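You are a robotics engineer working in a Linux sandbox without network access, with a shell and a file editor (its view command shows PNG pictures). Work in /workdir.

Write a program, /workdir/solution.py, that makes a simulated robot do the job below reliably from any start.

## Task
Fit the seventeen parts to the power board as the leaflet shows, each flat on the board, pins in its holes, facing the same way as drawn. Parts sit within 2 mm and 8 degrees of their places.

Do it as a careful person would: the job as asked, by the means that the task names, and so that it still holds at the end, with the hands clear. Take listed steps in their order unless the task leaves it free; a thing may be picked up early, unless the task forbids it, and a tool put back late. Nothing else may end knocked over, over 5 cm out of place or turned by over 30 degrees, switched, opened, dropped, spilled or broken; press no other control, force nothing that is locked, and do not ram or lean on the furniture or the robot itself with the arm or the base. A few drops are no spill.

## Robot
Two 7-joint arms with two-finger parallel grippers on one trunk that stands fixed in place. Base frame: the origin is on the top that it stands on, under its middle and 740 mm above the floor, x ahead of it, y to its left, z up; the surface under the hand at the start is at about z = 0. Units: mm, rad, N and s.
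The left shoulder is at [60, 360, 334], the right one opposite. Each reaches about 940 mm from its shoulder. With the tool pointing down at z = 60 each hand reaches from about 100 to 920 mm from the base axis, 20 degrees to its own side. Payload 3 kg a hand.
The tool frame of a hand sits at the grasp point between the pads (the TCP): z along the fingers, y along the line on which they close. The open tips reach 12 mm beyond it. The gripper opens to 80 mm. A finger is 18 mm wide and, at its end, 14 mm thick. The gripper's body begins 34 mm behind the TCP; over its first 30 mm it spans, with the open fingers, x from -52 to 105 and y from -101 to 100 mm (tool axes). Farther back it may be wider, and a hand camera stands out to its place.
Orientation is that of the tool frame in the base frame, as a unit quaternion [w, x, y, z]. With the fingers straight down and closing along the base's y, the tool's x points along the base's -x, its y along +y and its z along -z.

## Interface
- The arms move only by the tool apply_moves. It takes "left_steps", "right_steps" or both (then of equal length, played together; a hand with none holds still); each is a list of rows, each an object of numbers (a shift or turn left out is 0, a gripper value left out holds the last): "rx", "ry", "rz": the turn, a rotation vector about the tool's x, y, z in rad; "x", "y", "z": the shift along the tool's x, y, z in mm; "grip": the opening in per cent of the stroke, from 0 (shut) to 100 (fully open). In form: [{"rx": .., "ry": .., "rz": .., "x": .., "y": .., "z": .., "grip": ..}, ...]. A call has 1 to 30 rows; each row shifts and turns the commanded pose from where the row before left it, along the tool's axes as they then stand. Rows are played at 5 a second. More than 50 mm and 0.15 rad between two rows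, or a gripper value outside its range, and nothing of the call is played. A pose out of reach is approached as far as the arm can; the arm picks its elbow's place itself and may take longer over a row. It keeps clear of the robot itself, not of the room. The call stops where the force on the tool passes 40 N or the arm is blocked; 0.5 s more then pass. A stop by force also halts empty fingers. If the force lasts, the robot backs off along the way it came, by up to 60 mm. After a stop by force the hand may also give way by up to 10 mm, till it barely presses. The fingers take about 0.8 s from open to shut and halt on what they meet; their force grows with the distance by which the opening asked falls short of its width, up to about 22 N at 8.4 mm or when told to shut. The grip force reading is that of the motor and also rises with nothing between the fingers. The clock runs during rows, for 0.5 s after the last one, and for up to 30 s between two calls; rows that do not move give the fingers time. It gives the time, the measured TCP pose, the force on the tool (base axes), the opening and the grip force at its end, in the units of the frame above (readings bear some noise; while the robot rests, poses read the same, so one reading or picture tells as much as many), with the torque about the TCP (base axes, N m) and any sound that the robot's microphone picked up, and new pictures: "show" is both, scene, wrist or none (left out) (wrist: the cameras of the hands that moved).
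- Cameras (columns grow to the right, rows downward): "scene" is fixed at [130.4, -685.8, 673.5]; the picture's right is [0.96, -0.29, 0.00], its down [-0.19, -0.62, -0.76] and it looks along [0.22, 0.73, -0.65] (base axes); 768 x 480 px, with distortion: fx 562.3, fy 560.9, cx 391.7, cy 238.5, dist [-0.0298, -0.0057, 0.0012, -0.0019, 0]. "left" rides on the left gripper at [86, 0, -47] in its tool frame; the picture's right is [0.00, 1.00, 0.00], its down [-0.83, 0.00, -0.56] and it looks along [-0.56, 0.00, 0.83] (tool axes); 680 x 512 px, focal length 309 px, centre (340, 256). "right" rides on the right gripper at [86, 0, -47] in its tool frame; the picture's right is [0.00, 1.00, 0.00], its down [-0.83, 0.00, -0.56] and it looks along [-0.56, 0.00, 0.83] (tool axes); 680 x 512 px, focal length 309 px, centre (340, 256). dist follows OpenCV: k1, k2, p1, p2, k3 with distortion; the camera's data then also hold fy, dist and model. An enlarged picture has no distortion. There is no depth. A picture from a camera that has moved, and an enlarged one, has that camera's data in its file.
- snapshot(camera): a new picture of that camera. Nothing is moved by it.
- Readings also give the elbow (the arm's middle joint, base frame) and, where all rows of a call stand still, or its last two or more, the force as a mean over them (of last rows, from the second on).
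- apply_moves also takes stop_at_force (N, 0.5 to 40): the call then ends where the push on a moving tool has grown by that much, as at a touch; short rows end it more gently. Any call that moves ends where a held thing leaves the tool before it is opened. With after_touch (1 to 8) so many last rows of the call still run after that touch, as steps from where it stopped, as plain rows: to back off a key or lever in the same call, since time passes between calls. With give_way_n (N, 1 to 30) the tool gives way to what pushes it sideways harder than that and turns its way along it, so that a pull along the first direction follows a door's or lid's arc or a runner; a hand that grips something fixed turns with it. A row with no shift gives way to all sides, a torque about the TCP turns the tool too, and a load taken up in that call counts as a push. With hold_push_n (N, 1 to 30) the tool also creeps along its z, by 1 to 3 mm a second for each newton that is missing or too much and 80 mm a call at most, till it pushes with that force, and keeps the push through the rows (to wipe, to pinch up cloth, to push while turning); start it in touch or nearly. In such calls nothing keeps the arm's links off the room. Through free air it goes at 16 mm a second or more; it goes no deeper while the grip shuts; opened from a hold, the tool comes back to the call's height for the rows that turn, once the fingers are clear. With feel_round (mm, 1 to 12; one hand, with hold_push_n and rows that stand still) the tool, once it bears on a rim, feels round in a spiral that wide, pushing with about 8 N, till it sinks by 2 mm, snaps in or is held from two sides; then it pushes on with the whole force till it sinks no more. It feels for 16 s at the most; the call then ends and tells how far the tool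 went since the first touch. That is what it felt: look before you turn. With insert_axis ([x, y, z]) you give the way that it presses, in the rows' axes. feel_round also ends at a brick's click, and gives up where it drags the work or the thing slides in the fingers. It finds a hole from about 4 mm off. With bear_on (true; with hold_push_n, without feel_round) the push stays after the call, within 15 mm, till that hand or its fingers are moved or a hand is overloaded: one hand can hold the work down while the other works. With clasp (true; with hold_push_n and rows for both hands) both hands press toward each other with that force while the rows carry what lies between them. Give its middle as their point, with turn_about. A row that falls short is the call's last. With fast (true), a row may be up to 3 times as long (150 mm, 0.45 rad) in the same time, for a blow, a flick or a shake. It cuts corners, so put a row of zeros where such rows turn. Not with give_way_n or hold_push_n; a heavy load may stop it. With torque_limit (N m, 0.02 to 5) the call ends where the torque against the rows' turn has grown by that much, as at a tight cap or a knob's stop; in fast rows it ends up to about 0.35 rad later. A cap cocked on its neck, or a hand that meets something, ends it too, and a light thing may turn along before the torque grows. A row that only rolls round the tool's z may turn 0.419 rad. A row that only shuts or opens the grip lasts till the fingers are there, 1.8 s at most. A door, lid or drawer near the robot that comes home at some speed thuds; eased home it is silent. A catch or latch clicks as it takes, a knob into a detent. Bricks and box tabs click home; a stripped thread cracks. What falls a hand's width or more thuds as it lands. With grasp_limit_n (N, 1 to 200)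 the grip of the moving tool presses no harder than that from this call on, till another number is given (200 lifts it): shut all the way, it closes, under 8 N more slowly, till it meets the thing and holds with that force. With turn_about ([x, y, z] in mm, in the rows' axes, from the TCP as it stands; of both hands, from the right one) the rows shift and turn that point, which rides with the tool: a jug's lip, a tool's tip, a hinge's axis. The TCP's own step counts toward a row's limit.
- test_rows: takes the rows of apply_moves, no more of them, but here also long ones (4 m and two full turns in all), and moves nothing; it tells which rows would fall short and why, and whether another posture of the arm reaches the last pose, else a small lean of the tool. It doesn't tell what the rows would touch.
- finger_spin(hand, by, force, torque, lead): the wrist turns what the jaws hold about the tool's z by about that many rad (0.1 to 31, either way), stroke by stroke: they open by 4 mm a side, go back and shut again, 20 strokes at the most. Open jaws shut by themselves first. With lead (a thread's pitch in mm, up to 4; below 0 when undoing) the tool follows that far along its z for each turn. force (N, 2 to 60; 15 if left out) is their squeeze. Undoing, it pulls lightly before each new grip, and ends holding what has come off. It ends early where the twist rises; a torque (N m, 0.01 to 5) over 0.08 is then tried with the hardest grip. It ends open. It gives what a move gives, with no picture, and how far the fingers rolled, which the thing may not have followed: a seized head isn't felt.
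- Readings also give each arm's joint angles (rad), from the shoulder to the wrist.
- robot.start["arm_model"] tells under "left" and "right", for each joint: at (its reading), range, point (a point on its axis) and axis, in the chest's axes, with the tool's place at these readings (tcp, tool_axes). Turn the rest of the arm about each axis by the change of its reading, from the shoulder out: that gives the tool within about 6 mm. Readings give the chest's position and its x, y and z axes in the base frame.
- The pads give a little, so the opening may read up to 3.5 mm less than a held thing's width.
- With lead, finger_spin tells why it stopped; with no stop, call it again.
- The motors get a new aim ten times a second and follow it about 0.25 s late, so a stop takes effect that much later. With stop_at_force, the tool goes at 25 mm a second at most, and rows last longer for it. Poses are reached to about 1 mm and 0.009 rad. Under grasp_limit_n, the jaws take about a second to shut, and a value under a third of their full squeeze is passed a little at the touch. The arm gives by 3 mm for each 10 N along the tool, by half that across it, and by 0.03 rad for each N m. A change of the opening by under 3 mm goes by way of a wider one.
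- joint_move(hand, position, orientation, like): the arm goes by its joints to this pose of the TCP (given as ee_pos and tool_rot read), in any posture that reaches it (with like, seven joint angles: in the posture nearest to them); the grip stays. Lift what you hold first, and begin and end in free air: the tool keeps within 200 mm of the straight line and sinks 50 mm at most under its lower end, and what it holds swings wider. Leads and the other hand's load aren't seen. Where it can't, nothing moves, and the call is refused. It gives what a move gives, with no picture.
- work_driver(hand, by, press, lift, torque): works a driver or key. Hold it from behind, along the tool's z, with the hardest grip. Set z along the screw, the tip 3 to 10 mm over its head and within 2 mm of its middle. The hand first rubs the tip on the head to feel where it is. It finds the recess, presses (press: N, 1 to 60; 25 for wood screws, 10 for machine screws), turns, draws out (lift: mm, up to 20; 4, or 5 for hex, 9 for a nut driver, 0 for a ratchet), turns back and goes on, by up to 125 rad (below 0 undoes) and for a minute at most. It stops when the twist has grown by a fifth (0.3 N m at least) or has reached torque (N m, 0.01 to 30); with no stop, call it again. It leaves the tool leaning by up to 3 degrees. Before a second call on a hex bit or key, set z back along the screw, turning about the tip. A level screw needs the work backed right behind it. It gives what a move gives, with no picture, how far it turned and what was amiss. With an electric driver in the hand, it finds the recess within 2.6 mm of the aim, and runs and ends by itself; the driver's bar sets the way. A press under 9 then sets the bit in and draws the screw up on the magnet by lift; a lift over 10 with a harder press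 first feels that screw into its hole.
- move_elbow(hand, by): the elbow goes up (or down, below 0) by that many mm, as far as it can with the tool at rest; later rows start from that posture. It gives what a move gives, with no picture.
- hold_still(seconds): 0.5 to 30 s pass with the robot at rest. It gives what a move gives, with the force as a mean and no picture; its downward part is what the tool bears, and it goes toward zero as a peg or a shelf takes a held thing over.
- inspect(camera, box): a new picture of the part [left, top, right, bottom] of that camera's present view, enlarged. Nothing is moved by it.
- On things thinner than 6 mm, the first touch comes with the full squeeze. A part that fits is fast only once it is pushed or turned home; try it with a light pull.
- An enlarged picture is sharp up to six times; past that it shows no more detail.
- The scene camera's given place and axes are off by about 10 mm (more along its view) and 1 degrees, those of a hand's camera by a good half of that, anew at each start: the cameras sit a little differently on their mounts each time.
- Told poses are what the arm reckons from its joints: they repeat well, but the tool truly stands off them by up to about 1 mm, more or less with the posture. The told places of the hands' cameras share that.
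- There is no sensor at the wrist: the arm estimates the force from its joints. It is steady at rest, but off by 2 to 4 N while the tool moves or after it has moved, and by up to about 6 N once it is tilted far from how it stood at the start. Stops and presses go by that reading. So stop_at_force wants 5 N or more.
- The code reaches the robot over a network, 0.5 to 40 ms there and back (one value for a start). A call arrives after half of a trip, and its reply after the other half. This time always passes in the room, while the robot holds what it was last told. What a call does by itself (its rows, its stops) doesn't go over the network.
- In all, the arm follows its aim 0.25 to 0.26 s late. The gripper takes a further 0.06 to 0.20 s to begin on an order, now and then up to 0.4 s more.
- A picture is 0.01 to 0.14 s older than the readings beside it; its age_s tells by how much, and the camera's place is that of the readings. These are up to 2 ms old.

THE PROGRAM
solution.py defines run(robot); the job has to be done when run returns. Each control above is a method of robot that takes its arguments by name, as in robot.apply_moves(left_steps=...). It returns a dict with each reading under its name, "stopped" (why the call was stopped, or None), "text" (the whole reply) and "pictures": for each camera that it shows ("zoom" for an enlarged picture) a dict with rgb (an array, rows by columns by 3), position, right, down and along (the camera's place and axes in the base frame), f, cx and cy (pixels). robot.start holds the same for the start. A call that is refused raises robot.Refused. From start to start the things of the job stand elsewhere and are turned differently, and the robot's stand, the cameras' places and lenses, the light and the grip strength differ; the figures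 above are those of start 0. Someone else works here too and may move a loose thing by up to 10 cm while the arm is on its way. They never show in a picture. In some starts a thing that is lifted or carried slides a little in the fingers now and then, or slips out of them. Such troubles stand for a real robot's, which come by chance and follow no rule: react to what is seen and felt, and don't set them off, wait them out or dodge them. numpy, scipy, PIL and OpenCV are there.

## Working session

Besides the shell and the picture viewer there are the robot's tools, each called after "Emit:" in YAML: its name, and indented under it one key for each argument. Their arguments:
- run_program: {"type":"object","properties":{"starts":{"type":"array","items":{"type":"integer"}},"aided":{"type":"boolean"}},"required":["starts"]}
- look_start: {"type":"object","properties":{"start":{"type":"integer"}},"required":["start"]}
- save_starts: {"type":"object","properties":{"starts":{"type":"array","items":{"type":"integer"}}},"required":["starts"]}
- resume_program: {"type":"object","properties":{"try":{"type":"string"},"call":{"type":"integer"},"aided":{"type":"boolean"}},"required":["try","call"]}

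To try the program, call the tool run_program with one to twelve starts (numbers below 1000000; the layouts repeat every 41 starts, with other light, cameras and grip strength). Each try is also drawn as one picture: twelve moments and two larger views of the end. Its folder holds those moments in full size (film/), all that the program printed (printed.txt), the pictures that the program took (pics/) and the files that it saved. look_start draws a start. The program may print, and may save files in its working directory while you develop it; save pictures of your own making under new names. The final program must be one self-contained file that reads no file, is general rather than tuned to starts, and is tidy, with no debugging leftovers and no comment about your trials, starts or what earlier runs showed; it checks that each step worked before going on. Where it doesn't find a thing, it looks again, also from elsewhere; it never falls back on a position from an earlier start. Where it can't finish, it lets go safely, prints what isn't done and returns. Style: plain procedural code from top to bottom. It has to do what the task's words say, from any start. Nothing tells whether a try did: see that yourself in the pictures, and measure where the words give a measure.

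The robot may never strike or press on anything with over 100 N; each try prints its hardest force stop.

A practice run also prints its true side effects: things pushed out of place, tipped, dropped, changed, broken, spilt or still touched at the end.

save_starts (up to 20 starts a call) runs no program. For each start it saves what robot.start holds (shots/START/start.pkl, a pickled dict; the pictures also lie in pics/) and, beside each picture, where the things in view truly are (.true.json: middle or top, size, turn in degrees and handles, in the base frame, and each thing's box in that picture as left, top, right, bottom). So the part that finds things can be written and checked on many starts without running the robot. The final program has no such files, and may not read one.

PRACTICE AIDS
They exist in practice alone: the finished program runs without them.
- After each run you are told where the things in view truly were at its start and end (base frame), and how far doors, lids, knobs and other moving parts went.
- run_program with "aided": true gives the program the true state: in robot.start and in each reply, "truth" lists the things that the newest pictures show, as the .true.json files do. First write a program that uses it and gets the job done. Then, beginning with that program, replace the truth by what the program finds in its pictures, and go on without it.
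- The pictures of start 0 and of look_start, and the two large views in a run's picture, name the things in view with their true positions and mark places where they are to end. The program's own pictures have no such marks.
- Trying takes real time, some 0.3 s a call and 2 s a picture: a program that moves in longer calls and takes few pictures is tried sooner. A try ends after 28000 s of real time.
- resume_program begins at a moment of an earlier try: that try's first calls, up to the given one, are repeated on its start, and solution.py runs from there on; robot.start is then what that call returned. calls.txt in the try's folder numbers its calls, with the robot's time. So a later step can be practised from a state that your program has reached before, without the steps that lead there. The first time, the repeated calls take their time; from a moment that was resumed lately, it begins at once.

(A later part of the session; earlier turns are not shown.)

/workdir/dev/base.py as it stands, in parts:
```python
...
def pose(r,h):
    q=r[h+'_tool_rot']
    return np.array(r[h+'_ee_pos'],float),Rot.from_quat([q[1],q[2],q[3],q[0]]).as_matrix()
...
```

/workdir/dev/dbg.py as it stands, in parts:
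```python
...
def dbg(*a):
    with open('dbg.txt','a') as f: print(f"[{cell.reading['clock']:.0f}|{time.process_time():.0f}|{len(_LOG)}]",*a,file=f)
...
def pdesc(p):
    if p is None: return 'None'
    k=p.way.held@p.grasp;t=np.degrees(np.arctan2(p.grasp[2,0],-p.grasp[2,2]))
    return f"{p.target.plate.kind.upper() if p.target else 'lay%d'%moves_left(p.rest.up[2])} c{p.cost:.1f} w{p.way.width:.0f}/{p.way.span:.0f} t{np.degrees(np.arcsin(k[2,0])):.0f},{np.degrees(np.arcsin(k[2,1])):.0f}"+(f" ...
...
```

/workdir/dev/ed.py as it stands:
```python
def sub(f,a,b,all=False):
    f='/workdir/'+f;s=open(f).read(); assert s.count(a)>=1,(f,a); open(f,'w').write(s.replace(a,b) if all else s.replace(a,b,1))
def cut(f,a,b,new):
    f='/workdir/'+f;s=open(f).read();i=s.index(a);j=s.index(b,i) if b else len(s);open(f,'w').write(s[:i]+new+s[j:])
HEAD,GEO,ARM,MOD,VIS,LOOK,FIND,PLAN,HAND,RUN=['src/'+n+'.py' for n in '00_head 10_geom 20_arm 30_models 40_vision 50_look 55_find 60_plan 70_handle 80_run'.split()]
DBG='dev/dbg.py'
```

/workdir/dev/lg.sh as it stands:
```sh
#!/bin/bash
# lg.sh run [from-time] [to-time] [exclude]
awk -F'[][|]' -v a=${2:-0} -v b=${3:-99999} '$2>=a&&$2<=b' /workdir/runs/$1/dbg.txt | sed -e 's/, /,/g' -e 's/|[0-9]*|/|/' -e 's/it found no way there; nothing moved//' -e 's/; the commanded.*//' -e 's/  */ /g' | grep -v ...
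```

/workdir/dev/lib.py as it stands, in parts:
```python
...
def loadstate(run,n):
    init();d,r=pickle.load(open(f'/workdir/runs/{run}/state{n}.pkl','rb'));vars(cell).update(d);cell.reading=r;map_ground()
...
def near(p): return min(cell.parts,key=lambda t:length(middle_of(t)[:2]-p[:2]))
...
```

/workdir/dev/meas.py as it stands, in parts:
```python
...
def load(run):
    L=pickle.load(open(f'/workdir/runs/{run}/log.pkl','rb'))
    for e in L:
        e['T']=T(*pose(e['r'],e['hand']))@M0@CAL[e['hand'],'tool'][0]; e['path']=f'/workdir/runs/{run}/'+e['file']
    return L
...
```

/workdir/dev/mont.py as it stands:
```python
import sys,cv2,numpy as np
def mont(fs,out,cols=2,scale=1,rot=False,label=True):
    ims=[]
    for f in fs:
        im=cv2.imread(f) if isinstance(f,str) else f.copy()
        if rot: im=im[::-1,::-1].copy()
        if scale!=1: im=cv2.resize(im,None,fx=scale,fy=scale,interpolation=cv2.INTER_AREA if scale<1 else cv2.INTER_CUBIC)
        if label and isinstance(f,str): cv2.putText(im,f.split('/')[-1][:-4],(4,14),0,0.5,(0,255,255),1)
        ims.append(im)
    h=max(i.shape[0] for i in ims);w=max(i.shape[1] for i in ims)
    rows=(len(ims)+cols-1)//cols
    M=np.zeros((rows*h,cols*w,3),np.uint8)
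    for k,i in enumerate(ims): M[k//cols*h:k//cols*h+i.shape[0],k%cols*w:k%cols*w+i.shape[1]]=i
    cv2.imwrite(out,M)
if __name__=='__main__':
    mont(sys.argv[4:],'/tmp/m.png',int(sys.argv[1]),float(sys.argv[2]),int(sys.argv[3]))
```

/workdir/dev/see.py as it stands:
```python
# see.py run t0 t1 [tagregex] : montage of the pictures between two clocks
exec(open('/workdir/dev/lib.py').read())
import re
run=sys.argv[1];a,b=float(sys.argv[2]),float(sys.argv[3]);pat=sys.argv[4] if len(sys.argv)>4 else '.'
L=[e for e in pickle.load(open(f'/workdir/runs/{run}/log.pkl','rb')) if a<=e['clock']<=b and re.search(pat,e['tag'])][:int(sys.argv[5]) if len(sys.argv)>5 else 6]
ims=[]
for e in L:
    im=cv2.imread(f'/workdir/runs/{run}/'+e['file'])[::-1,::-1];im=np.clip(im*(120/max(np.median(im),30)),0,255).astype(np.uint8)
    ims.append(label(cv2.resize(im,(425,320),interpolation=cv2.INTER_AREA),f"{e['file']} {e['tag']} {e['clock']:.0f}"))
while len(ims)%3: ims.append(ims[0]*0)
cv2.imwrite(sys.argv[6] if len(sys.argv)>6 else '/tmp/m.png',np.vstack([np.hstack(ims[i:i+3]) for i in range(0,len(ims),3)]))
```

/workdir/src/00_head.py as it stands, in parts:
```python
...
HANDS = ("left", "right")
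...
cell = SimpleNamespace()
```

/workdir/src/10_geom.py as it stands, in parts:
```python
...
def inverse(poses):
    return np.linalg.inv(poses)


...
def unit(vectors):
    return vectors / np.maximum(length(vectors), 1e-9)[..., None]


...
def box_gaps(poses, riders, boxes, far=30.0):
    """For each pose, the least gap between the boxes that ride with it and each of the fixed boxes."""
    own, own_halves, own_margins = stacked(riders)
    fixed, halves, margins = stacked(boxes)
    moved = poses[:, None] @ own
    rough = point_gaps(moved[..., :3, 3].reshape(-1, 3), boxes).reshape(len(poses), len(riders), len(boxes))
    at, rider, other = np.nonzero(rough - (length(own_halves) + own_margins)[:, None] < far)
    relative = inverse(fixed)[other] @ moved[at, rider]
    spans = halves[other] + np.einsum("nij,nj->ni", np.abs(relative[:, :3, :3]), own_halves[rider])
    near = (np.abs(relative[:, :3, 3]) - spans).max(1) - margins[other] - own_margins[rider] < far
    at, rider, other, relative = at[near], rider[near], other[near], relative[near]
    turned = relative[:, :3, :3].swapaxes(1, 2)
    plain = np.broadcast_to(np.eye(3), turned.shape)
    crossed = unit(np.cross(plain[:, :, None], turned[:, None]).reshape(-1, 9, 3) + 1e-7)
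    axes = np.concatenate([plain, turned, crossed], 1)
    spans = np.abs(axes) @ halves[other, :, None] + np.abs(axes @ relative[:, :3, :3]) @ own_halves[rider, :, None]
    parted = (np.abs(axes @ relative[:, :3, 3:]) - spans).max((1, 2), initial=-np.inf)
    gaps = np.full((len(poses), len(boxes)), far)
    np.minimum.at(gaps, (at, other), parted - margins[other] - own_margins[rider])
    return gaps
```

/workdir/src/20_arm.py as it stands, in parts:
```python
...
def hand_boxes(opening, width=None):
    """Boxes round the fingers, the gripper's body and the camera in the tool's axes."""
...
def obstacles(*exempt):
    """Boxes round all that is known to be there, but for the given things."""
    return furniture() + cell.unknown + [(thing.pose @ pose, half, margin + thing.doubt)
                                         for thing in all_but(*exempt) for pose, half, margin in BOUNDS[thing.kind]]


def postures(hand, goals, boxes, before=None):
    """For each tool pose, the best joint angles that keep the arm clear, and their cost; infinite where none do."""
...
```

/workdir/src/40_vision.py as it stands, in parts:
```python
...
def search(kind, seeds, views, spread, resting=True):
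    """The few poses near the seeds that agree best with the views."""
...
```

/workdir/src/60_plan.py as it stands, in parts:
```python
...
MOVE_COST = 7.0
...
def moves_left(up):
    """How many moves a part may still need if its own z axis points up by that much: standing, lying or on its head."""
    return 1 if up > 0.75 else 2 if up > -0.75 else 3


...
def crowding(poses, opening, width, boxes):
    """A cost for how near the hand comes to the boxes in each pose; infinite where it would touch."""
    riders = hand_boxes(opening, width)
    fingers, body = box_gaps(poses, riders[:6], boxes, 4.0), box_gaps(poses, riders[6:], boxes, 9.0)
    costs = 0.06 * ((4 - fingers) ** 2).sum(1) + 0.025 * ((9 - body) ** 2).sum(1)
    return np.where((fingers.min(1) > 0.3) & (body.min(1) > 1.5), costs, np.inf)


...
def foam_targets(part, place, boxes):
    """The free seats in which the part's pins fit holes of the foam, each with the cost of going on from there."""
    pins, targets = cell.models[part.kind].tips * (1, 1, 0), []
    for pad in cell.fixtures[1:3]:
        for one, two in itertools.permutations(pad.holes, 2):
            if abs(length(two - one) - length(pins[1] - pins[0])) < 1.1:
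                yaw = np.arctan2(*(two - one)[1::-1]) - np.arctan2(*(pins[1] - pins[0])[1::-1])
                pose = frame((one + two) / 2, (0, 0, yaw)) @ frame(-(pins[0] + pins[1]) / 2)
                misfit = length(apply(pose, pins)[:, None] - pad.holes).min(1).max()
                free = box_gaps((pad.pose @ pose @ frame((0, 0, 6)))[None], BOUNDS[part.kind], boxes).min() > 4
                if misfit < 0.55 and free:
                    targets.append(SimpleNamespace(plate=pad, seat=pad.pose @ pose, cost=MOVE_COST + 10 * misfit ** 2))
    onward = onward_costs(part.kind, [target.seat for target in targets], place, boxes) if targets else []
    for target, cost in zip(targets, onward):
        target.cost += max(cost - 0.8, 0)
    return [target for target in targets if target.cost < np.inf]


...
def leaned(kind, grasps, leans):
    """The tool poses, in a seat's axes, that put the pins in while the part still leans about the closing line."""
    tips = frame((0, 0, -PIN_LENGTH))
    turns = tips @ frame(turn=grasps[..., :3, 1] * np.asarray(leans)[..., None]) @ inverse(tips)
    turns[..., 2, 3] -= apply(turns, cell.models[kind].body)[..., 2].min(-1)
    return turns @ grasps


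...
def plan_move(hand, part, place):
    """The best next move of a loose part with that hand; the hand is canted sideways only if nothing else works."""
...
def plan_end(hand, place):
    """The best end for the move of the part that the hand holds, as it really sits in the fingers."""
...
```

```bash
cd /workdir; cat > /tmp/t.py <<'EOF'
exec(open('/workdir/dev/lib.py').read())
loadstate('027_start18',544)
t=near((260,-112));pl=("terminal block",-54,-52)
ft=foam_targets
for h in HANDS: print(h,pdesc(plan_move(h,t,pl)))
foam_targets=lambda *a:[]
rests_for=lambda *a:[]
for h in HANDS:
    p=plan_move(h,t,pl);print(h,pdesc(p))
    if p: print(p.way.cost,p.joints,postures(h,p.release[None],obstacles(t),p.way.joints)[1],crowding(p.release[None],p.way.width+4,p.way.width,obstacles(t)))
EOF
python3 /tmp/t.py; grep -n -B8 -A3 "insert FAILED" runs/027_start18/dbg.txt | sed -n 30,70p | cut -c1-170
```

```text
left PAD c8.0 w13/13 t0,0>-0 l0
right PAD c9.1 w13/13 t-0,-0>-0 l0
left BOARD c9.8 w13/13 t45,0>45 l-0
1.0508155858601707 [ 0.91  0.94  0.32  1.86 -0.38 -0.29 -3.3 ] [8.63] [0.09]
right BOARD c13.2 w13/18 t45,0>45 l-0
4.033963527185498 [ 2.6   1.34 -1.01  2.92  1.29  1.09 -1.58] [7.58] [0.28]
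207-[891|146|176] fit_holes 28 [-0.1 -0.4  0.3]
208-[891|147|177] measure_hold [] [-0.0, -0.0, 0.1, -0.0, -0.1, 0.0] ERR[1.3, -0.4, -0.1]t0y0
209:[891|147|177] insert FAILED
210-[891|147|178] measure_hold [] [-0.0, -0.0, -0.0, -0.0, 0.0, 0.0] ERR[1.3, -0.3, -0.2]t0y0
211-[891|147|178] plan_end PAD c9.9 w13/13 t45,-0>45 l-0
212-[891|147|178] low_way NONE
--
332-[1246|204|262] is_seated True [0.79, 0.8] ERR[0.3, 0.4, 0.2]t0y-0
333-[1246|204|262] -- move 992 termin[264, -60, 26]t0y89
334-[1266|207|263] pick_up True #992 BOARD c9.9 w13/13 t45,0>45 l-0 q[0.92] w12.2
335-[1266|208|264] measure_hold [] [-0.3, -0.1, -0.3, 0.0, 0.2, -0.0] ERR[0.6, 0.4, -0.7]t0y-0
336-[1266|208|264] plan_end BOARD c6.7 w13/13 t45,-0>45 l-0
337-[1266|208|264] low_way NONE
338-[1276|208|265] fit_holes 28 [-0.2 -0.4  0.4]
339-[1276|208|266] measure_hold [] [0.0, -0.1, -0.0, -0.0, -0.1, 0.0] ERR[1.1, -0.7, 0.2]t0y0
340:[1276|208|266] insert FAILED
341-[1276|208|267] measure_hold [] [0.0, -0.0, -0.1, -0.0, -0.0, 0.0] ERR[1.2, -0.6, 0.2]t0y0
342-[1276|208|267] plan_end BOARD c9.0 w13/13 t45,-0>45 l-0
343-[1278|208|268] fit_holes 28 [-0.2 -0.4  0.4]
344-[1278|208|269] measure_hold [] [0.0, -0.0, -0.0, -0.0, 0.0, 0.0] ERR[1.2, -0.7, 0.2]t0y0
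345:[1278|208|269] insert FAILED
346-[1278|209|270] measure_hold [] [0.0, 0.0, -0.0, -0.0, -0.0, 0.0] ERR[1.2, -0.7, 0.2]t0y0
347-[1278|209|270] plan_end PAD c9.9 w13/13 t45,-0>45 l-0
348-[1278|209|270] low_way NONE
--
411-[1459|236|313] is_seated True [0.8, 0.81] ERR[0.9, 0.0, 0.5]t0y-0
412-[1459|236|313] -- move 1164 termin[264, -105, 27]t0y89
413-[1476|240|314] pick_up True #1164 BOARD c10.2 w13/13 t45,0>45 l-0 q[0.89] w12.2
414-[1476|240|315] measure_hold [] [0.0, -0.0, 0.1, -0.0, -0.0, 0.0] ERR[1.0, 0.6, 0.1]t0y-0
415-[1476|240|315] plan_end BOARD c6.7 w13/13 t45,-0>45 l-0
416-[1476|240|315] low_way NONE
417-[1486|240|316] fit_holes 28 [-0.  -0.5  0.5]
418-[1486|240|317] measure_hold [] [-0.1, -0.0, 0.1, 0.0, 0.0, -0.0] ERR[1.2, -0.7, 0.2]t0y-0
419:[1486|240|317] insert FAILED
420-[1486|240|318] measure_hold [] [-0.1, -0.0, 0.0, 0.0, 0.0, -0.0] ERR[1.3, -0.6, 0.2]t0y-0
421-[1486|240|318] plan_end BOARD c8.8 w13/13 t45,-0>45 l-0
422-[1488|241|319] fit_holes 28 [-0.1 -0.6  0.5]
423-[1488|241|320] measure_hold [] [-0.0, -0.0, -0.0, -0.0, -0.0, 0.0] ERR[1.3, -0.6, 0.2]t0y-0
424:[1488|241|320] insert FAILED
425-[1488|241|321] measure_hold [] [-0.0, -0.0, 0.0, -0.0, 0.0, 0.0] ERR[1.3, -0.6, 0.1]t0y-0
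426-[1488|241|321] plan_end PAD c9.9 w13/13 t45,-0>45 l-0
```

```bash
cd /workdir; cat > /tmp/t.py <<'EOF'
exec(open('/workdir/dev/lib.py').read())
L=pickle.load(open('/workdir/runs/027_start18/log.pkl','rb'))
loadstate('027_start18',992)
t=near((264,-60));pl=("terminal block",-54,-52)
h=L[266]['hand'];cell.load[h]=t;t.in_hand=L[264]['load'][1];cell.reading[h+'_grip_width']=12.2
p=plan_end(h,pl);print(h,pdesc(p))
for n in (264,266,267,269):
    g=p.target.seat@leaned(t.kind,inverse(L[n]['load'][1]),p.lean)
    G=np.array([box_gaps(g[None],[b],obstacles(t))[0] for b in hand_boxes(15.2)])
    i=np.unravel_index(G.argmin(),G.shape);print(n,G.min(),i,obstacles(t)[i[1]][0][:3,3],obstacles(t)[i[1]][1:],g[:3,3],g[:3,2])
EOF
python3 /tmp/t.py
```

```text
left BOARD c6.6 w13/13 t45,-0>45 l-0
264 -3.966521522923358 (np.int64(7), np.int64(13)) [  60. -360.  167.] (array([  0.,   0., 167.]), 100.0) [ 264.01 -315.92   42.94] [ 0.   -0.71 -0.71]
266 -4.0250931272292405 (np.int64(7), np.int64(13)) [  60. -360.  167.] (array([  0.,   0., 167.]), 100.0) [ 263.93 -315.92   42.89] [ 0.   -0.71 -0.71]
267 -4.0341551715284965 (np.int64(7), np.int64(13)) [  60. -360.  167.] (array([  0.,   0., 167.]), 100.0) [ 263.9  -315.93   42.82] [ 0.   -0.71 -0.71]
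269 -4.021369745784625 (np.int64(7), np.int64(13)) [  60. -360.  167.] (array([  0.,   0., 167.]), 100.0) [ 263.89 -315.93   42.76] [ 0.   -0.71 -0.71]
```

```bash
cd /workdir; cat > /tmp/e.py <<'EOF'
exec(open('/workdir/dev/ed.py').read())
sub(GEO,'''    axes = np.concatenate([plain, turned, crossed], 1)
''','''    nearest = centres = relative[:, :3, 3]
    for _ in range(3):
        facing = np.clip(nearest, -halves[other], halves[other])
        inside = np.clip(np.einsum("nij,nj->ni", turned, facing - centres), -own_halves[rider], own_halves[rider])
        nearest = centres + np.einsum("nji,nj->ni", turned, inside)
    axes = np.concatenate([plain, turned, crossed, unit(nearest - facing + 1e-7)[:, None]], 1)
''')
sub(PLAN,'''        target.cost += max(cost - 0.8, 0)
''','''        target.cost += max(cost - 0.8, 0) + MOVE_COST * part.laid * (moves_left(part.pose[2, 2]) == 1)
''')
EOF
python3 /tmp/e.py; python3 /tmp/t.py;  cat > /tmp/t2.py <<'EOF'
exec(open('/workdir/dev/lib.py').read())
loadstate('027_start18',544)
t=near((260,-112));pl=("terminal block",-54,-52)
for h in HANDS: print(h,pdesc(plan_move(h,t,pl)))
EOF
python3 /tmp/t2.py; time python3 dev/t6.py worst
```

```text
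left BOARD c6.6 w13/13 t45,-0>45 l-0
264 3.442197372923058 (np.int64(0), np.int64(17)) [ 315.63 -379.9    18.  ] (array([125.,  72.,   6.]), 0.5) [ 264.01 -315.92   42.94] [ 0.   -0.71 -0.71]
266 3.395230260945599 (np.int64(0), np.int64(17)) [ 315.63 -379.9    18.  ] (array([125.,  72.,   6.]), 0.5) [ 263.93 -315.92   42.89] [ 0.   -0.71 -0.71]
267 3.323554285740979 (np.int64(0), np.int64(17)) [ 315.63 -379.9    18.  ] (array([125.,  72.,   6.]), 0.5) [ 263.9  -315.93   42.82] [ 0.   -0.71 -0.71]
269 3.2622453322512968 (np.int64(0), np.int64(17)) [ 315.63 -379.9    18.  ] (array([125.,  72.,   6.]), 0.5) [ 263.89 -315.93   42.76] [ 0.   -0.71 -0.71]
left BOARD c8.5 w13/13 t34,0>34 l-0
right BOARD c11.6 w13/18 t45,0>45 l-0
0 terminal [203. 419.   6.] t91 ['r None', 'l lay2 c31.0 w23/26 t-11,0>-11'] 2.2s
0 terminal [360. 227.   7.] t94 ['r lay2 c24.4 w23/28 t-0,-8>0', 'l lay2 c24.9 w23/28 t-0,8>0'] 7.3s
0 relay    [220. 308.  10.] t99 ['r lay2 c27.8 w29/33 t34,0>34', 'l lay2 c29.8 w29/33 t-11,-0>-11'] 2.2s
1 terminal [161. 467.   7.] t89 ['r None', 'l lay2 c22.1 w22/22 t37,1>38'] 1.1s
1 relay    [186. 227.   8.] t91 ['r lay2 c21.4 w29/29 t23,0>22', 'l lay2 c21.7 w29/29 t27,0>26'] 2.1s
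2 heat sin [194. 238.   7.] t90 ['r lay2 c23.6 w42/42 t26,0>26', 'l lay2 c22.4 w42/42 t30,0>30'] 1.6s
3 red sock [ 190. -318.    5.] t91 ['l lay2 c28.2 w14/18 t-22,0>-22', 'r lay2 c28.4 w14/18 t-22,0>-22'] 1.3s
4 choke    [ 216. -445.   17.] t1 ['l BOARD c25.4 w23/25 t45,-0>42 l-3'] 0.3s
4 can capa [ 104. -173.   12.] t94 ['l lay2 c22.0 w22/22 t-6,20>-11', 'r lay2 c27.1 w37/37 t-7,4>-7'] 3.9s
6 terminal [207. 324.   6.] t90 ['r lay2 c24.9 w22/22 t35,-0>34', 'l lay2 c21.6 w22/22 t39,-0>38'] 0.9s
9 film cap [ 216. -308.    6.] t93 ['l lay2 c24.6 w25/25 t31,-3>34', 'r lay2 c21.6 w25/25 t35,-3>38'] 1.6s
10 relay    [377. 183.   8.] t89 ['r lay2 c22.3 w29/32 t-11,0>-11', 'l lay2 c22.4 w29/32 t11,0>11'] 2.4s
11 transfor [ 194. -336.   17.] t90 ['l lay2 c25.2 w25/25 t-18,-0>-19', 'r lay2 c24.8 w25/25 t-18,-0>-19'] 1.1s
11 can capa [ 165. -422.   11.] t89 ['l None', 'r lay2 c35.2 w22/29 t-22,-6>-23'] 4.5s
11 heat sin [ 209. -234.    7.] t91 ['l lay2 c22.8 w42/42 t-17,-1>-15', 'r lay2 c26.4 w35/44 t45,0>45'] 1.9s
204 121 0.8732496044215035
real	1m41.723s
user	3m7.689s
sys	0m1.878s
```

```bash
cd /workdir; dev/lg.sh 027_start22 200 875 "fit_holes|holes_seen" 170
```

```text
[206|41] examine True r buzzer[371,-295,26]t91y179 q0.75 l19 moved [0.0,1.0] ERR[0.3,0.1,0.5]t-0y1
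[219|42] pick_up True #153 BOARD c9.1 w17/17 t61,-0>-27 l3 q[0.65] w15.5
[219|43] measure_hold [] [0.1,0.1,-0.0,-0.0,0.5,0.0] ERR[-0.2,-0.5,-0.0]t0y1
[219|43] plan_end BOARD c3.9 w16/16 t60,-0>-27 l3
[223|43] STOPPED 168 joint_move stopped (right hand): the held thing left the tool
[223|43] insert FAILED
[232|46] look_again [ 354. -214. 6.] 17 new ['buzzer[373,-215,27]t91y42']
[232|46] -- move 178 buzzer[373,-215,27]t91y42
[241|49] examine True r buzzer[373,-215,27]t92y45 q0.70 l25 moved [0.0,1.0] ERR[-0.4,-0.4,-0.3]t1y3
[256|52] pick_up True #187 BOARD c9.7 w17/17 t58,-0>-28 l6 q[0.7] w15.7
[256|53] measure_hold [] [-0.2,0.1,-0.4,3.3,-0.1,5.0] ERR[-0.1,-0.1,-0.2]t1y2
[256|53] plan_end BOARD c5.2 w16/16 t58,6>-28 l6
[269|55] measure_hold [] [0.0,-0.1,0.3,-0.0,0.3,0.0] ERR[-0.8,-0.2,-0.0]t1y0
[274|55] touch_down [ 0.1 -0.5 1. ] F[3.1,-2.1,5.0] 
[274|56] measure_hold [] [0.0,-0.1,-0.0,-0.0,-0.0,0.0] ERR[0.1,-0.3,0.5]t1y-0
[280|56] press_home [ 1.5 1.8 -0.3] F[-0.4,0.5,1.4] w15.5
[282|57] is_seated True [0.73,0.73] ERR[-0.3,0.0,-0.1]t0y0
[282|57] fill ==== True ('buzzer',58,0)
[282|57] -- move 225 white [449,-225,6]t180y-41
[291|59] examine True r white [449,-225,6]t180y-41 q0.70 l32 moved [1.0,0.0] ERR[-0.2,-0.2,-0.3]t-0y0
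[305|60] pick_up True #233 lay2 c17.5 w22/22 t-22,0>48 q[0.58] w21.6
[305|61] measure_hold [] [-0.0,0.2,-0.1,-0.0,-0.3,0.0] ERR[-0.5,0.4,-0.1]t-0y0
[305|61] plan_end lay2 c15.1 w22/22 t-22,0>48
[314|61] touch_down [ 0.4 -0.8 0.3] F[0.4,-1.1,2.9] stop
[316|61] set_down True white [373,-217,23]t90y-151
[316|61] -- move 252 white [373,-217,23]t90y-151
[328|64] examine True r white [373,-218,23]t90y-152 q0.69 l29 moved [1.0,2.0] ERR[0.2,0.2,0.4]t0y-1
[340|65] pick_up True #262 BOARD c9.4 w22/22 t57,2>-19 l15 q[0.78] w21.6
[340|66] measure_hold [] [0.3,-0.2,-0.1,0.1,0.1,-0.0] ERR[0.2,-0.1,1.1]t1y-1
[340|66] plan_end BOARD c4.0 w22/22 t57,2>-19 l15
[347|68] measure_hold [] [0.1,-0.1,0.2,0.0,-0.0,-0.0] ERR[0.9,-0.1,0.2]t1y2
[351|68] touch_down [ 0.7 -0.1 1.3] F[1.0,-1.0,1.9] stop
[351|69] measure_hold [] [-0.0,0.2,0.0,0.0,0.0,-0.0] ERR[0.7,0.2,-0.1]t0y2
[356|69] press_home [ 2.7 0. -0.3] F[3.4,-0.2,3.6] w21.3
[359|70] is_seated True [0.76,0.76] ERR[-0.0,0.0,0.7]t0y0
[359|70] fill ==== True ('white socket',95,-29)
[359|70] -- move 291 red so[136,-121,5]t94y103
[374|72] examine True l red so[136,-121,5]t90y102 q0.70 l47 moved [0.0,4.0] 
[384|73] pick_up True #302 lay2 c16.3 w14/14 t27,-3>26 q[0.63] w13.6
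[384|74] measure_hold [] [-0.6,0.3,-1.1,-0.0,0.3,0.0] 
[384|74] plan_end lay2 c14.2 w14/14 t26,-3>26
[395|74] set_down True red so[352,-255,23]t90y89
[395|74] -- move 321 red so[352,-255,23]t90y89
[410|78] examine True l red so[352,-255,23]t90y87 q0.64 l15 moved [1.0,3.0] 
[420|79] pick_up True #333 BOARD c11.2 w14/15 t-34,0>41 l-15 q[0.56] w13.2
[420|80] measure_hold [] [0.2,-0.2,0.4,0.0,-0.2,-0.0] 
[420|80] plan_end BOARD c5.8 w14/14 t-34,-3>41 l-15
[432|82] measure_hold [] [-0.0,-0.0,-0.1,-0.0,0.0,0.0] 
[436|82] touch_down [ 0.8 -0.2 2. ] F[-0.6,-0.3,5.9] 
[436|83] measure_hold [] [0.1,0.0,0.0,0.0,-0.0,-0.0] 
[441|83] press_home [ 5.6 -0.5 -0.1] F[-1.1,-1.2,-1.0] w13.2
[444|84] is_seated True [0.64,0.65] 
[444|84] fill ==== True ('red socket',95,-58)
[452|87] is_seated True [0.58,0.57] 
[452|87] is_seated True [0.63,0.62] ERR[-0.0,0.0,0.2]t0y0
[452|87] is_seated True [0.77,0.78] ERR[-0.1,0.1,-0.3]t0y0
[452|87] check_board 3
[452|87] -- move 374 termin[406,242,7]t91y92
[463|90] examine True l termin[406,242,7]t91y93 q0.74 l30 moved [1.0,1.0] ERR[-0.2,-0.0,-0.4]t1y0
[474|91] pick_up True #383 lay2 c18.8 w22/22 t11,-1>11 q[0.81] w20.4
[474|92] measure_hold [] [-0.3,0.3,0.4,-0.1,-0.2,0.1] ERR[0.6,-1.0,-0.8]t1y0
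[474|92] plan_end lay2 c14.2 w21/21 t11,-1>11
[480|92] STOPPED 399 joint_move stopped (left hand): the held thing left the tool
[481|92] set_down False termin[406,242,7]t91y93
[488|94] look_again [ 367. -104. 9.] 17 new ['film c[408,-126,6]t90y-130','termin[453,0,12]t90y24']
[488|94] -- move 406 termin[453,0,12]t90y24
[502|96] examine True l termin[453,0,12]t90y13 q0.67 l28 moved [1.0,1.0] ERR[0.0,0.3,-0.4]t0y-178
[514|97] pick_up True #413 lay2 c18.5 w22/22 t12,-0>11 q[0.68] w16.2
[514|98] measure_hold [] [-0.4,0.2,0.2,-0.0,-0.6,0.0] ERR[-1.2,-0.9,-0.9]t0y-90
[514|98] plan_end lay2 c14.5 w17/17 t13,0>12
[525|98] set_down True termin[353,-215,29]t90y-102
[525|98] -- move 432 termin[353,-215,29]t90y-102
[630|126] survey 16 missing ['terminal block'] weak []
[630|126] look_again [ 353. -215. 29.] 16 new ['film c[204,-262,6]t89y-47','transf[174,185,20]t1y42','film c[408,-126,6]t91y10','can ca[422,-327,11]t89y17','can ca[210,-9
[630|126] examine False r termin[353,-215,29]t90y-127 q0.19 l14 moved [1.0,0.0] ERR[-94.1,49.4,-179.6]t0y-108
[630|126] -- move 526 termin[384,368,7]t89y102
[667|129] examine True l termin[384,368,7]t90y102 q0.75 l37 moved [0.0,1.0] ERR[0.2,0.4,-0.5]t-0y-0
[677|130] pick_up True #535 BOARD c8.1 w23/23 t48,0>-32 l9 q[0.55] w22.1
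[677|131] measure_hold [] [0.2,-0.1,0.7,-0.0,-0.7,0.0] ERR[0.2,-0.5,-0.2]t-1y-0
[677|131] plan_end BOARD c4.2 w23/23 t49,1>-32 l9
[687|133] measure_hold [] [-0.2,0.2,0.2,-0.0,-0.6,0.0] ERR[-0.8,-0.1,0.1]t-1y0
[690|133] touch_down [-0.1 0.7 9.1] F[0.6,-0.5,-0.3] stop
[707|133] feel_for_holes [ 0. 0.3 -1.2] F[-2.1,0.0,7.4] 
[708|134] measure_hold [] [0.1,0.4,0.1,-0.0,-0.2,0.0] ERR[1.6,-0.4,-0.6]t7y-0
[711|134] touch_down [ 0. 0.6 -0. ] F[0.3,-0.2,-0.7] stop
[712|134] touch_down [-0.2 1.3 8.2] F[-1.2,-0.8,0.7] stop
[729|134] feel_for_holes [-1.4 1.5 -2.2] F[-0.9,0.6,7.3] 
[730|134] insert FAILED
[730|135] measure_hold [] [-0.4,-0.1,-0.1,0.0,-0.4,-0.0] ERR[1.3,-0.8,-0.8]t7y-1
[730|135] plan_end BOARD c6.1 w23/23 t50,1>-30 l9
[732|137] measure_hold [] [-0.2,-0.0,0.1,0.0,-0.3,-0.0] ERR[0.7,-0.4,-1.2]t7y0
[736|137] touch_down [-0.1 0.3 7.2] F[0.6,-1.1,-1.2] stop
[753|137] feel_for_holes [-0.9 1.2 -2.1] F[-0.1,-1.8,6.1] 
[754|138] measure_hold [] [0.1,-0.3,0.2,-0.0,-0.3,0.0] ERR[1.2,-0.4,-1.4]t5y0
[757|138] touch_down [-0.7 -0.4 6.7] F[0.7,-1.1,0.0] stop
[774|138] feel_for_holes [ 0.8 0.2 -1.1] F[-3.5,1.4,8.5] 
[775|138] insert FAILED
[775|139] measure_hold [] [0.2,0.4,0.0,-0.0,0.0,0.0] ERR[1.5,-0.5,-0.7]t6y0
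[775|139] plan_end lay2 c14.3 w23/23 t51,1>48
[786|139] touch_down [-0.2 -0.3 2.1] F[1.4,-1.4,-1.0] stop
[789|139] set_down True termin[342,380,25]t90y96
[789|139] -- move 589 termin[342,380,25]t90y96
[798|142] examine True l termin[347,375,24]t89y99 q0.71 l27 moved [7.0,3.0] ERR[-0.1,0.4,-0.6]t-1y0
[809|143] touch_down [-0.2 -0.2 21. ] F[1.3,-1.4,-1.8] stop
[810|143] touch_down [ 0.3 -0.1 9.3] F[0.6,-0.6,-2.1] stop
[821|146] look_again [347. 375. 24.] 17 new ['termin[347,362,25]t90y96','termin[381,381,9]t177y66']
[821|146] pick_up False #598 BOARD c8.0 w23/23 t-40,0>46 l-3 q[0.76] w37.1
[821|146] -- move 615 termin[477,350,7]t89y120
[829|148] examine True l termin[477,350,7]t89y120 q0.77 l34 moved [0.0,1.0] ERR[0.1,-0.1,-0.5]t-1y-0
[841|149] pick_up True #621 BOARD c11.5 w23/23 t-29,-0>48 l-12 q[0.74] w22.1
[841|150] measure_hold [] [-0.8,0.2,0.2,-0.1,0.6,0.0] ERR[-1.0,-1.1,-0.4]t-2y-0
[841|150] plan_end BOARD c5.8 w23/23 t-29,-0>48 l-12
[853|152] measure_hold [] [-0.1,0.1,0.3,-0.0,0.4,0.0] ERR[-0.7,0.5,-2.0]t-2y1
[857|152] touch_down [ 0.2 -0.7 0.2] F[-0.3,-0.9,1.0] 
[857|153] measure_hold [] [-0.1,0.0,0.0,-0.0,-0.1,0.0] ERR[-0.3,-0.2,-2.0]t-2y1
[862|153] press_home [ 5.4 0.7 -1.1] F[0.2,-0.9,-0.3] w22.1
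[865|154] is_seated False [0.72,0.79] ERR[-0.2,0.1,-0.1]t0y0
[873|157] examine True l termin[263,112,32]t1y-90 q0.68 l16 moved [1.0,1.0] ERR[0.4,0.4,0.2]t1y0
[873|157] fill ==== True ('terminal block',-92,-52)
[873|157] -- move 663 termin[347,362,25]t90y96
```

```bash
cd /workdir; python3 dev/see.py 027_start22 495 690 "examine|pick|measure|insert" 16
```

```text
(no output)
```

View /tmp/m.png

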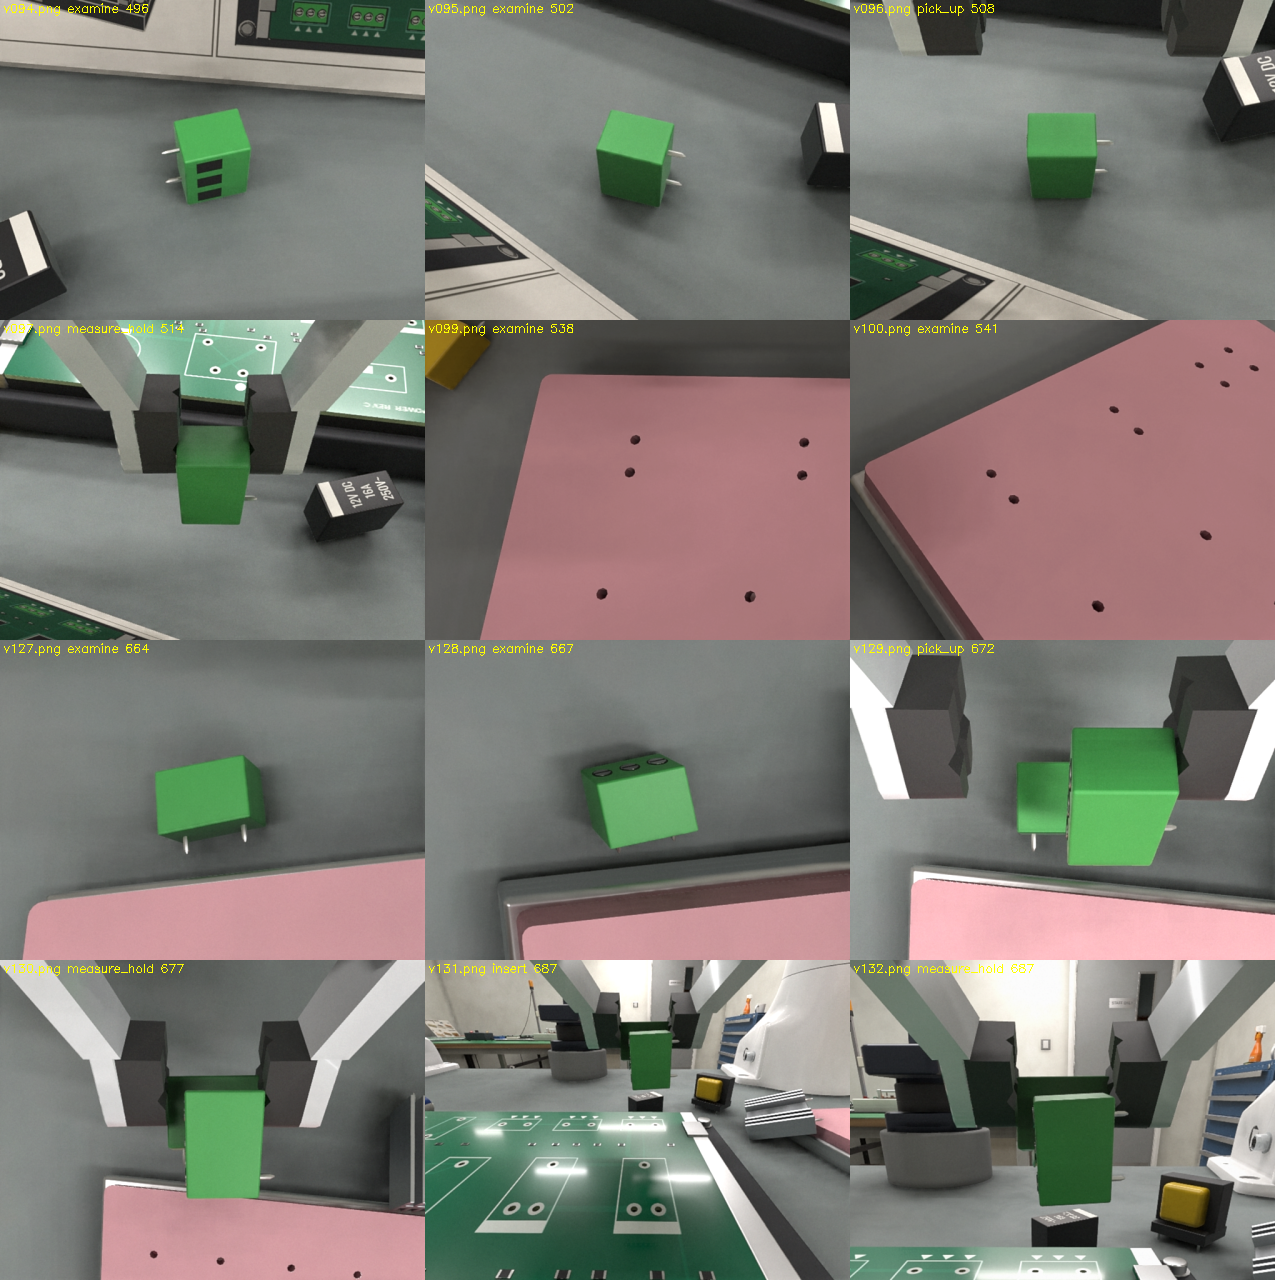

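```bash
cd /workdir; cat > dev/endgrips.py <<'EOF'
import glob,re,sys
W={'termin':(21,22),'relay':(21,),'white ':(17,),'red so':(17,),'film c':(25,),'transf':(36,),'heat s':(42,),'can ca':(36,37),'buzzer':(16,),'choke':(30,31,29)}
for f in sorted(glob.glob('/workdir/runs/0[2-9]*/dbg.txt')):
    if f.split('/')[-2]<(sys.argv[1:] or ['0'])[0]: continue
    L=open(f).read().split('\n');kind=None
    for i,l in enumerate(L):
        m=re.search(r'-- move \d+ ([a-z ]+)\[',l)
        if m: kind=m[1]
        m=re.search(r'\[(\d+)\|.*pick_up (\w+) #\d+ (\w+) c[\d.]+ w(\d+)/(\d+).* w([\d.]+)$',l)
        if m and int(m[4]) in W.get(kind,()):
            nxt=[]
            for k in L[i+1:i+14]:
                if 'measure_hold' in k and not nxt: nxt.append(re.search(r'\] (\[[^\]]+\])',k.split('measure_hold')[1])[1].replace(' ',''))
                if 'STOPPED' in k: nxt.append('LEFT')
                if 'examine' in k: nxt.append(k.split('examine')[1][:6]+re.search(r'moved \[[^\]]*\]',k)[0]);break
            print(f.split('/')[-2],m[1],kind,m[2],m[4],m[5],m[6],*nxt)
EOF
python3 dev/endgrips.py
```

```text
022_start0 1078 film c True 25 25 24.6 [-0.1,0.5,0.0,0.1,-0.1,-0.1]  True moved [0.0, 1.0]
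022_start1 139 can ca True 37 37 30.9 [-0.2,0.3,0.2,-0.1,-0.5,0.1]  True moved [1.0, 4.0]
022_start1 384 termin True 22 22 15.9 [0.1,-0.3,0.8,0.0,0.9,-0.0]
022_start2 736 film c True 25 25 24.1 [0.3,-0.0,0.2,-0.0,-0.7,0.0]  True moved [1.0, 1.0]
022_start2 1052 heat s True 42 50 37.1 [1.5,0.3,1.2,0.9,0.1,-0.6]  True moved [1.0, 1.0]
022_start3 391 red so True 17 17 12.3 [-2.4,0.1,3.5,-0.0,-0.5,0.0]  True moved [1.0, 3.0]
022_start4 478 termin True 22 22 20.5 [-0.3,0.5,0.1,-0.0,1.4,-0.0]  True moved [1.0, 2.0]
022_start4 1598 can ca True 37 37 30.8 [0.4,0.1,-0.0,0.2,-49.1,0.3]
022_start4 1939 heat s True 42 42 37.2 [-0.7,0.1,0.3,-0.0,-1.1,-0.0]  True moved [0.0, 0.0]
022_start6 418 termin True 22 22 20.7 [-0.0,0.2,-0.0,0.0,0.6,0.0]  True moved [0.0, 1.0]
022_start6 494 termin True 22 22 16.0 [2.1,2.0,2.2,-1.4,2.8,-0.2]  True moved [2.0, 2.0]
026_start13 384 termin True 22 27 20.5 [0.2,-0.6,0.1,0.0,-0.2,-0.0]  True moved [2.0, 13.0]
026_start14 376 termin True 22 22 16.0 [0.7,0.2,0.8,-0.0,-0.1,0.0]  True moved [0.0, 0.0]
026_start14 586 termin True 22 22 16.4 [0.1,-0.1,0.3,0.0,-0.1,-0.0]  True moved [0.0, 0.0]
026_start14 1250 can ca True 37 37 31.2 [-0.1,-0.2,0.0,0.0,0.0,-0.0]  True moved [1.0, 6.0]
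026_start16 667 red so True 17 17 16.4 [0.1,-0.1,0.2,-0.0,0.1,-0.0]  True moved [0.0, 3.0]
026_start16 1270 film c True 25 25 20.0 [-0.3,-0.2,0.4,0.1,0.6,-0.0]  True moved [0.0, 2.0]
026_start16 1732 heat s True 42 42 37.4 [0.1,-0.3,-0.4,0.5,1.4,-0.4]  True moved [0.0, 0.0]
026_start17 950 film c True 25 25 19.9 [-0.5,0.2,0.3,0.1,0.3,-0.0]  True moved [1.0, 1.0]
027_start15 321 white  True 17 17 14.6 [0.0,-0.5,0.0,-0.0,-0.1,0.0]  True moved [3.0, 1.0]
027_start18 503 termin True 22 30 19.4 [-10.7,1.2,12.6,-3.7,25.7,3.7]  True moved [15.0, 25.0]
027_start20 402 termin True 22 22 20.8 [-0.3,-0.3,-0.4,0.1,0.0,-0.1]  True moved [1.0, 1.0]
027_start21 462 termin True 22 22 16.4 [1.0,-0.2,1.6,-0.0,0.4,0.0]  True moved [0.0, 2.0]
027_start22 474 termin True 22 22 20.4 [-0.3,0.3,0.4,-0.1,-0.2,0.1] LEFT  True moved [1.0, 1.0]
027_start22 514 termin True 22 22 16.2 [-0.4,0.2,0.2,-0.0,-0.6,0.0]  Falsemoved [1.0, 0.0]
```

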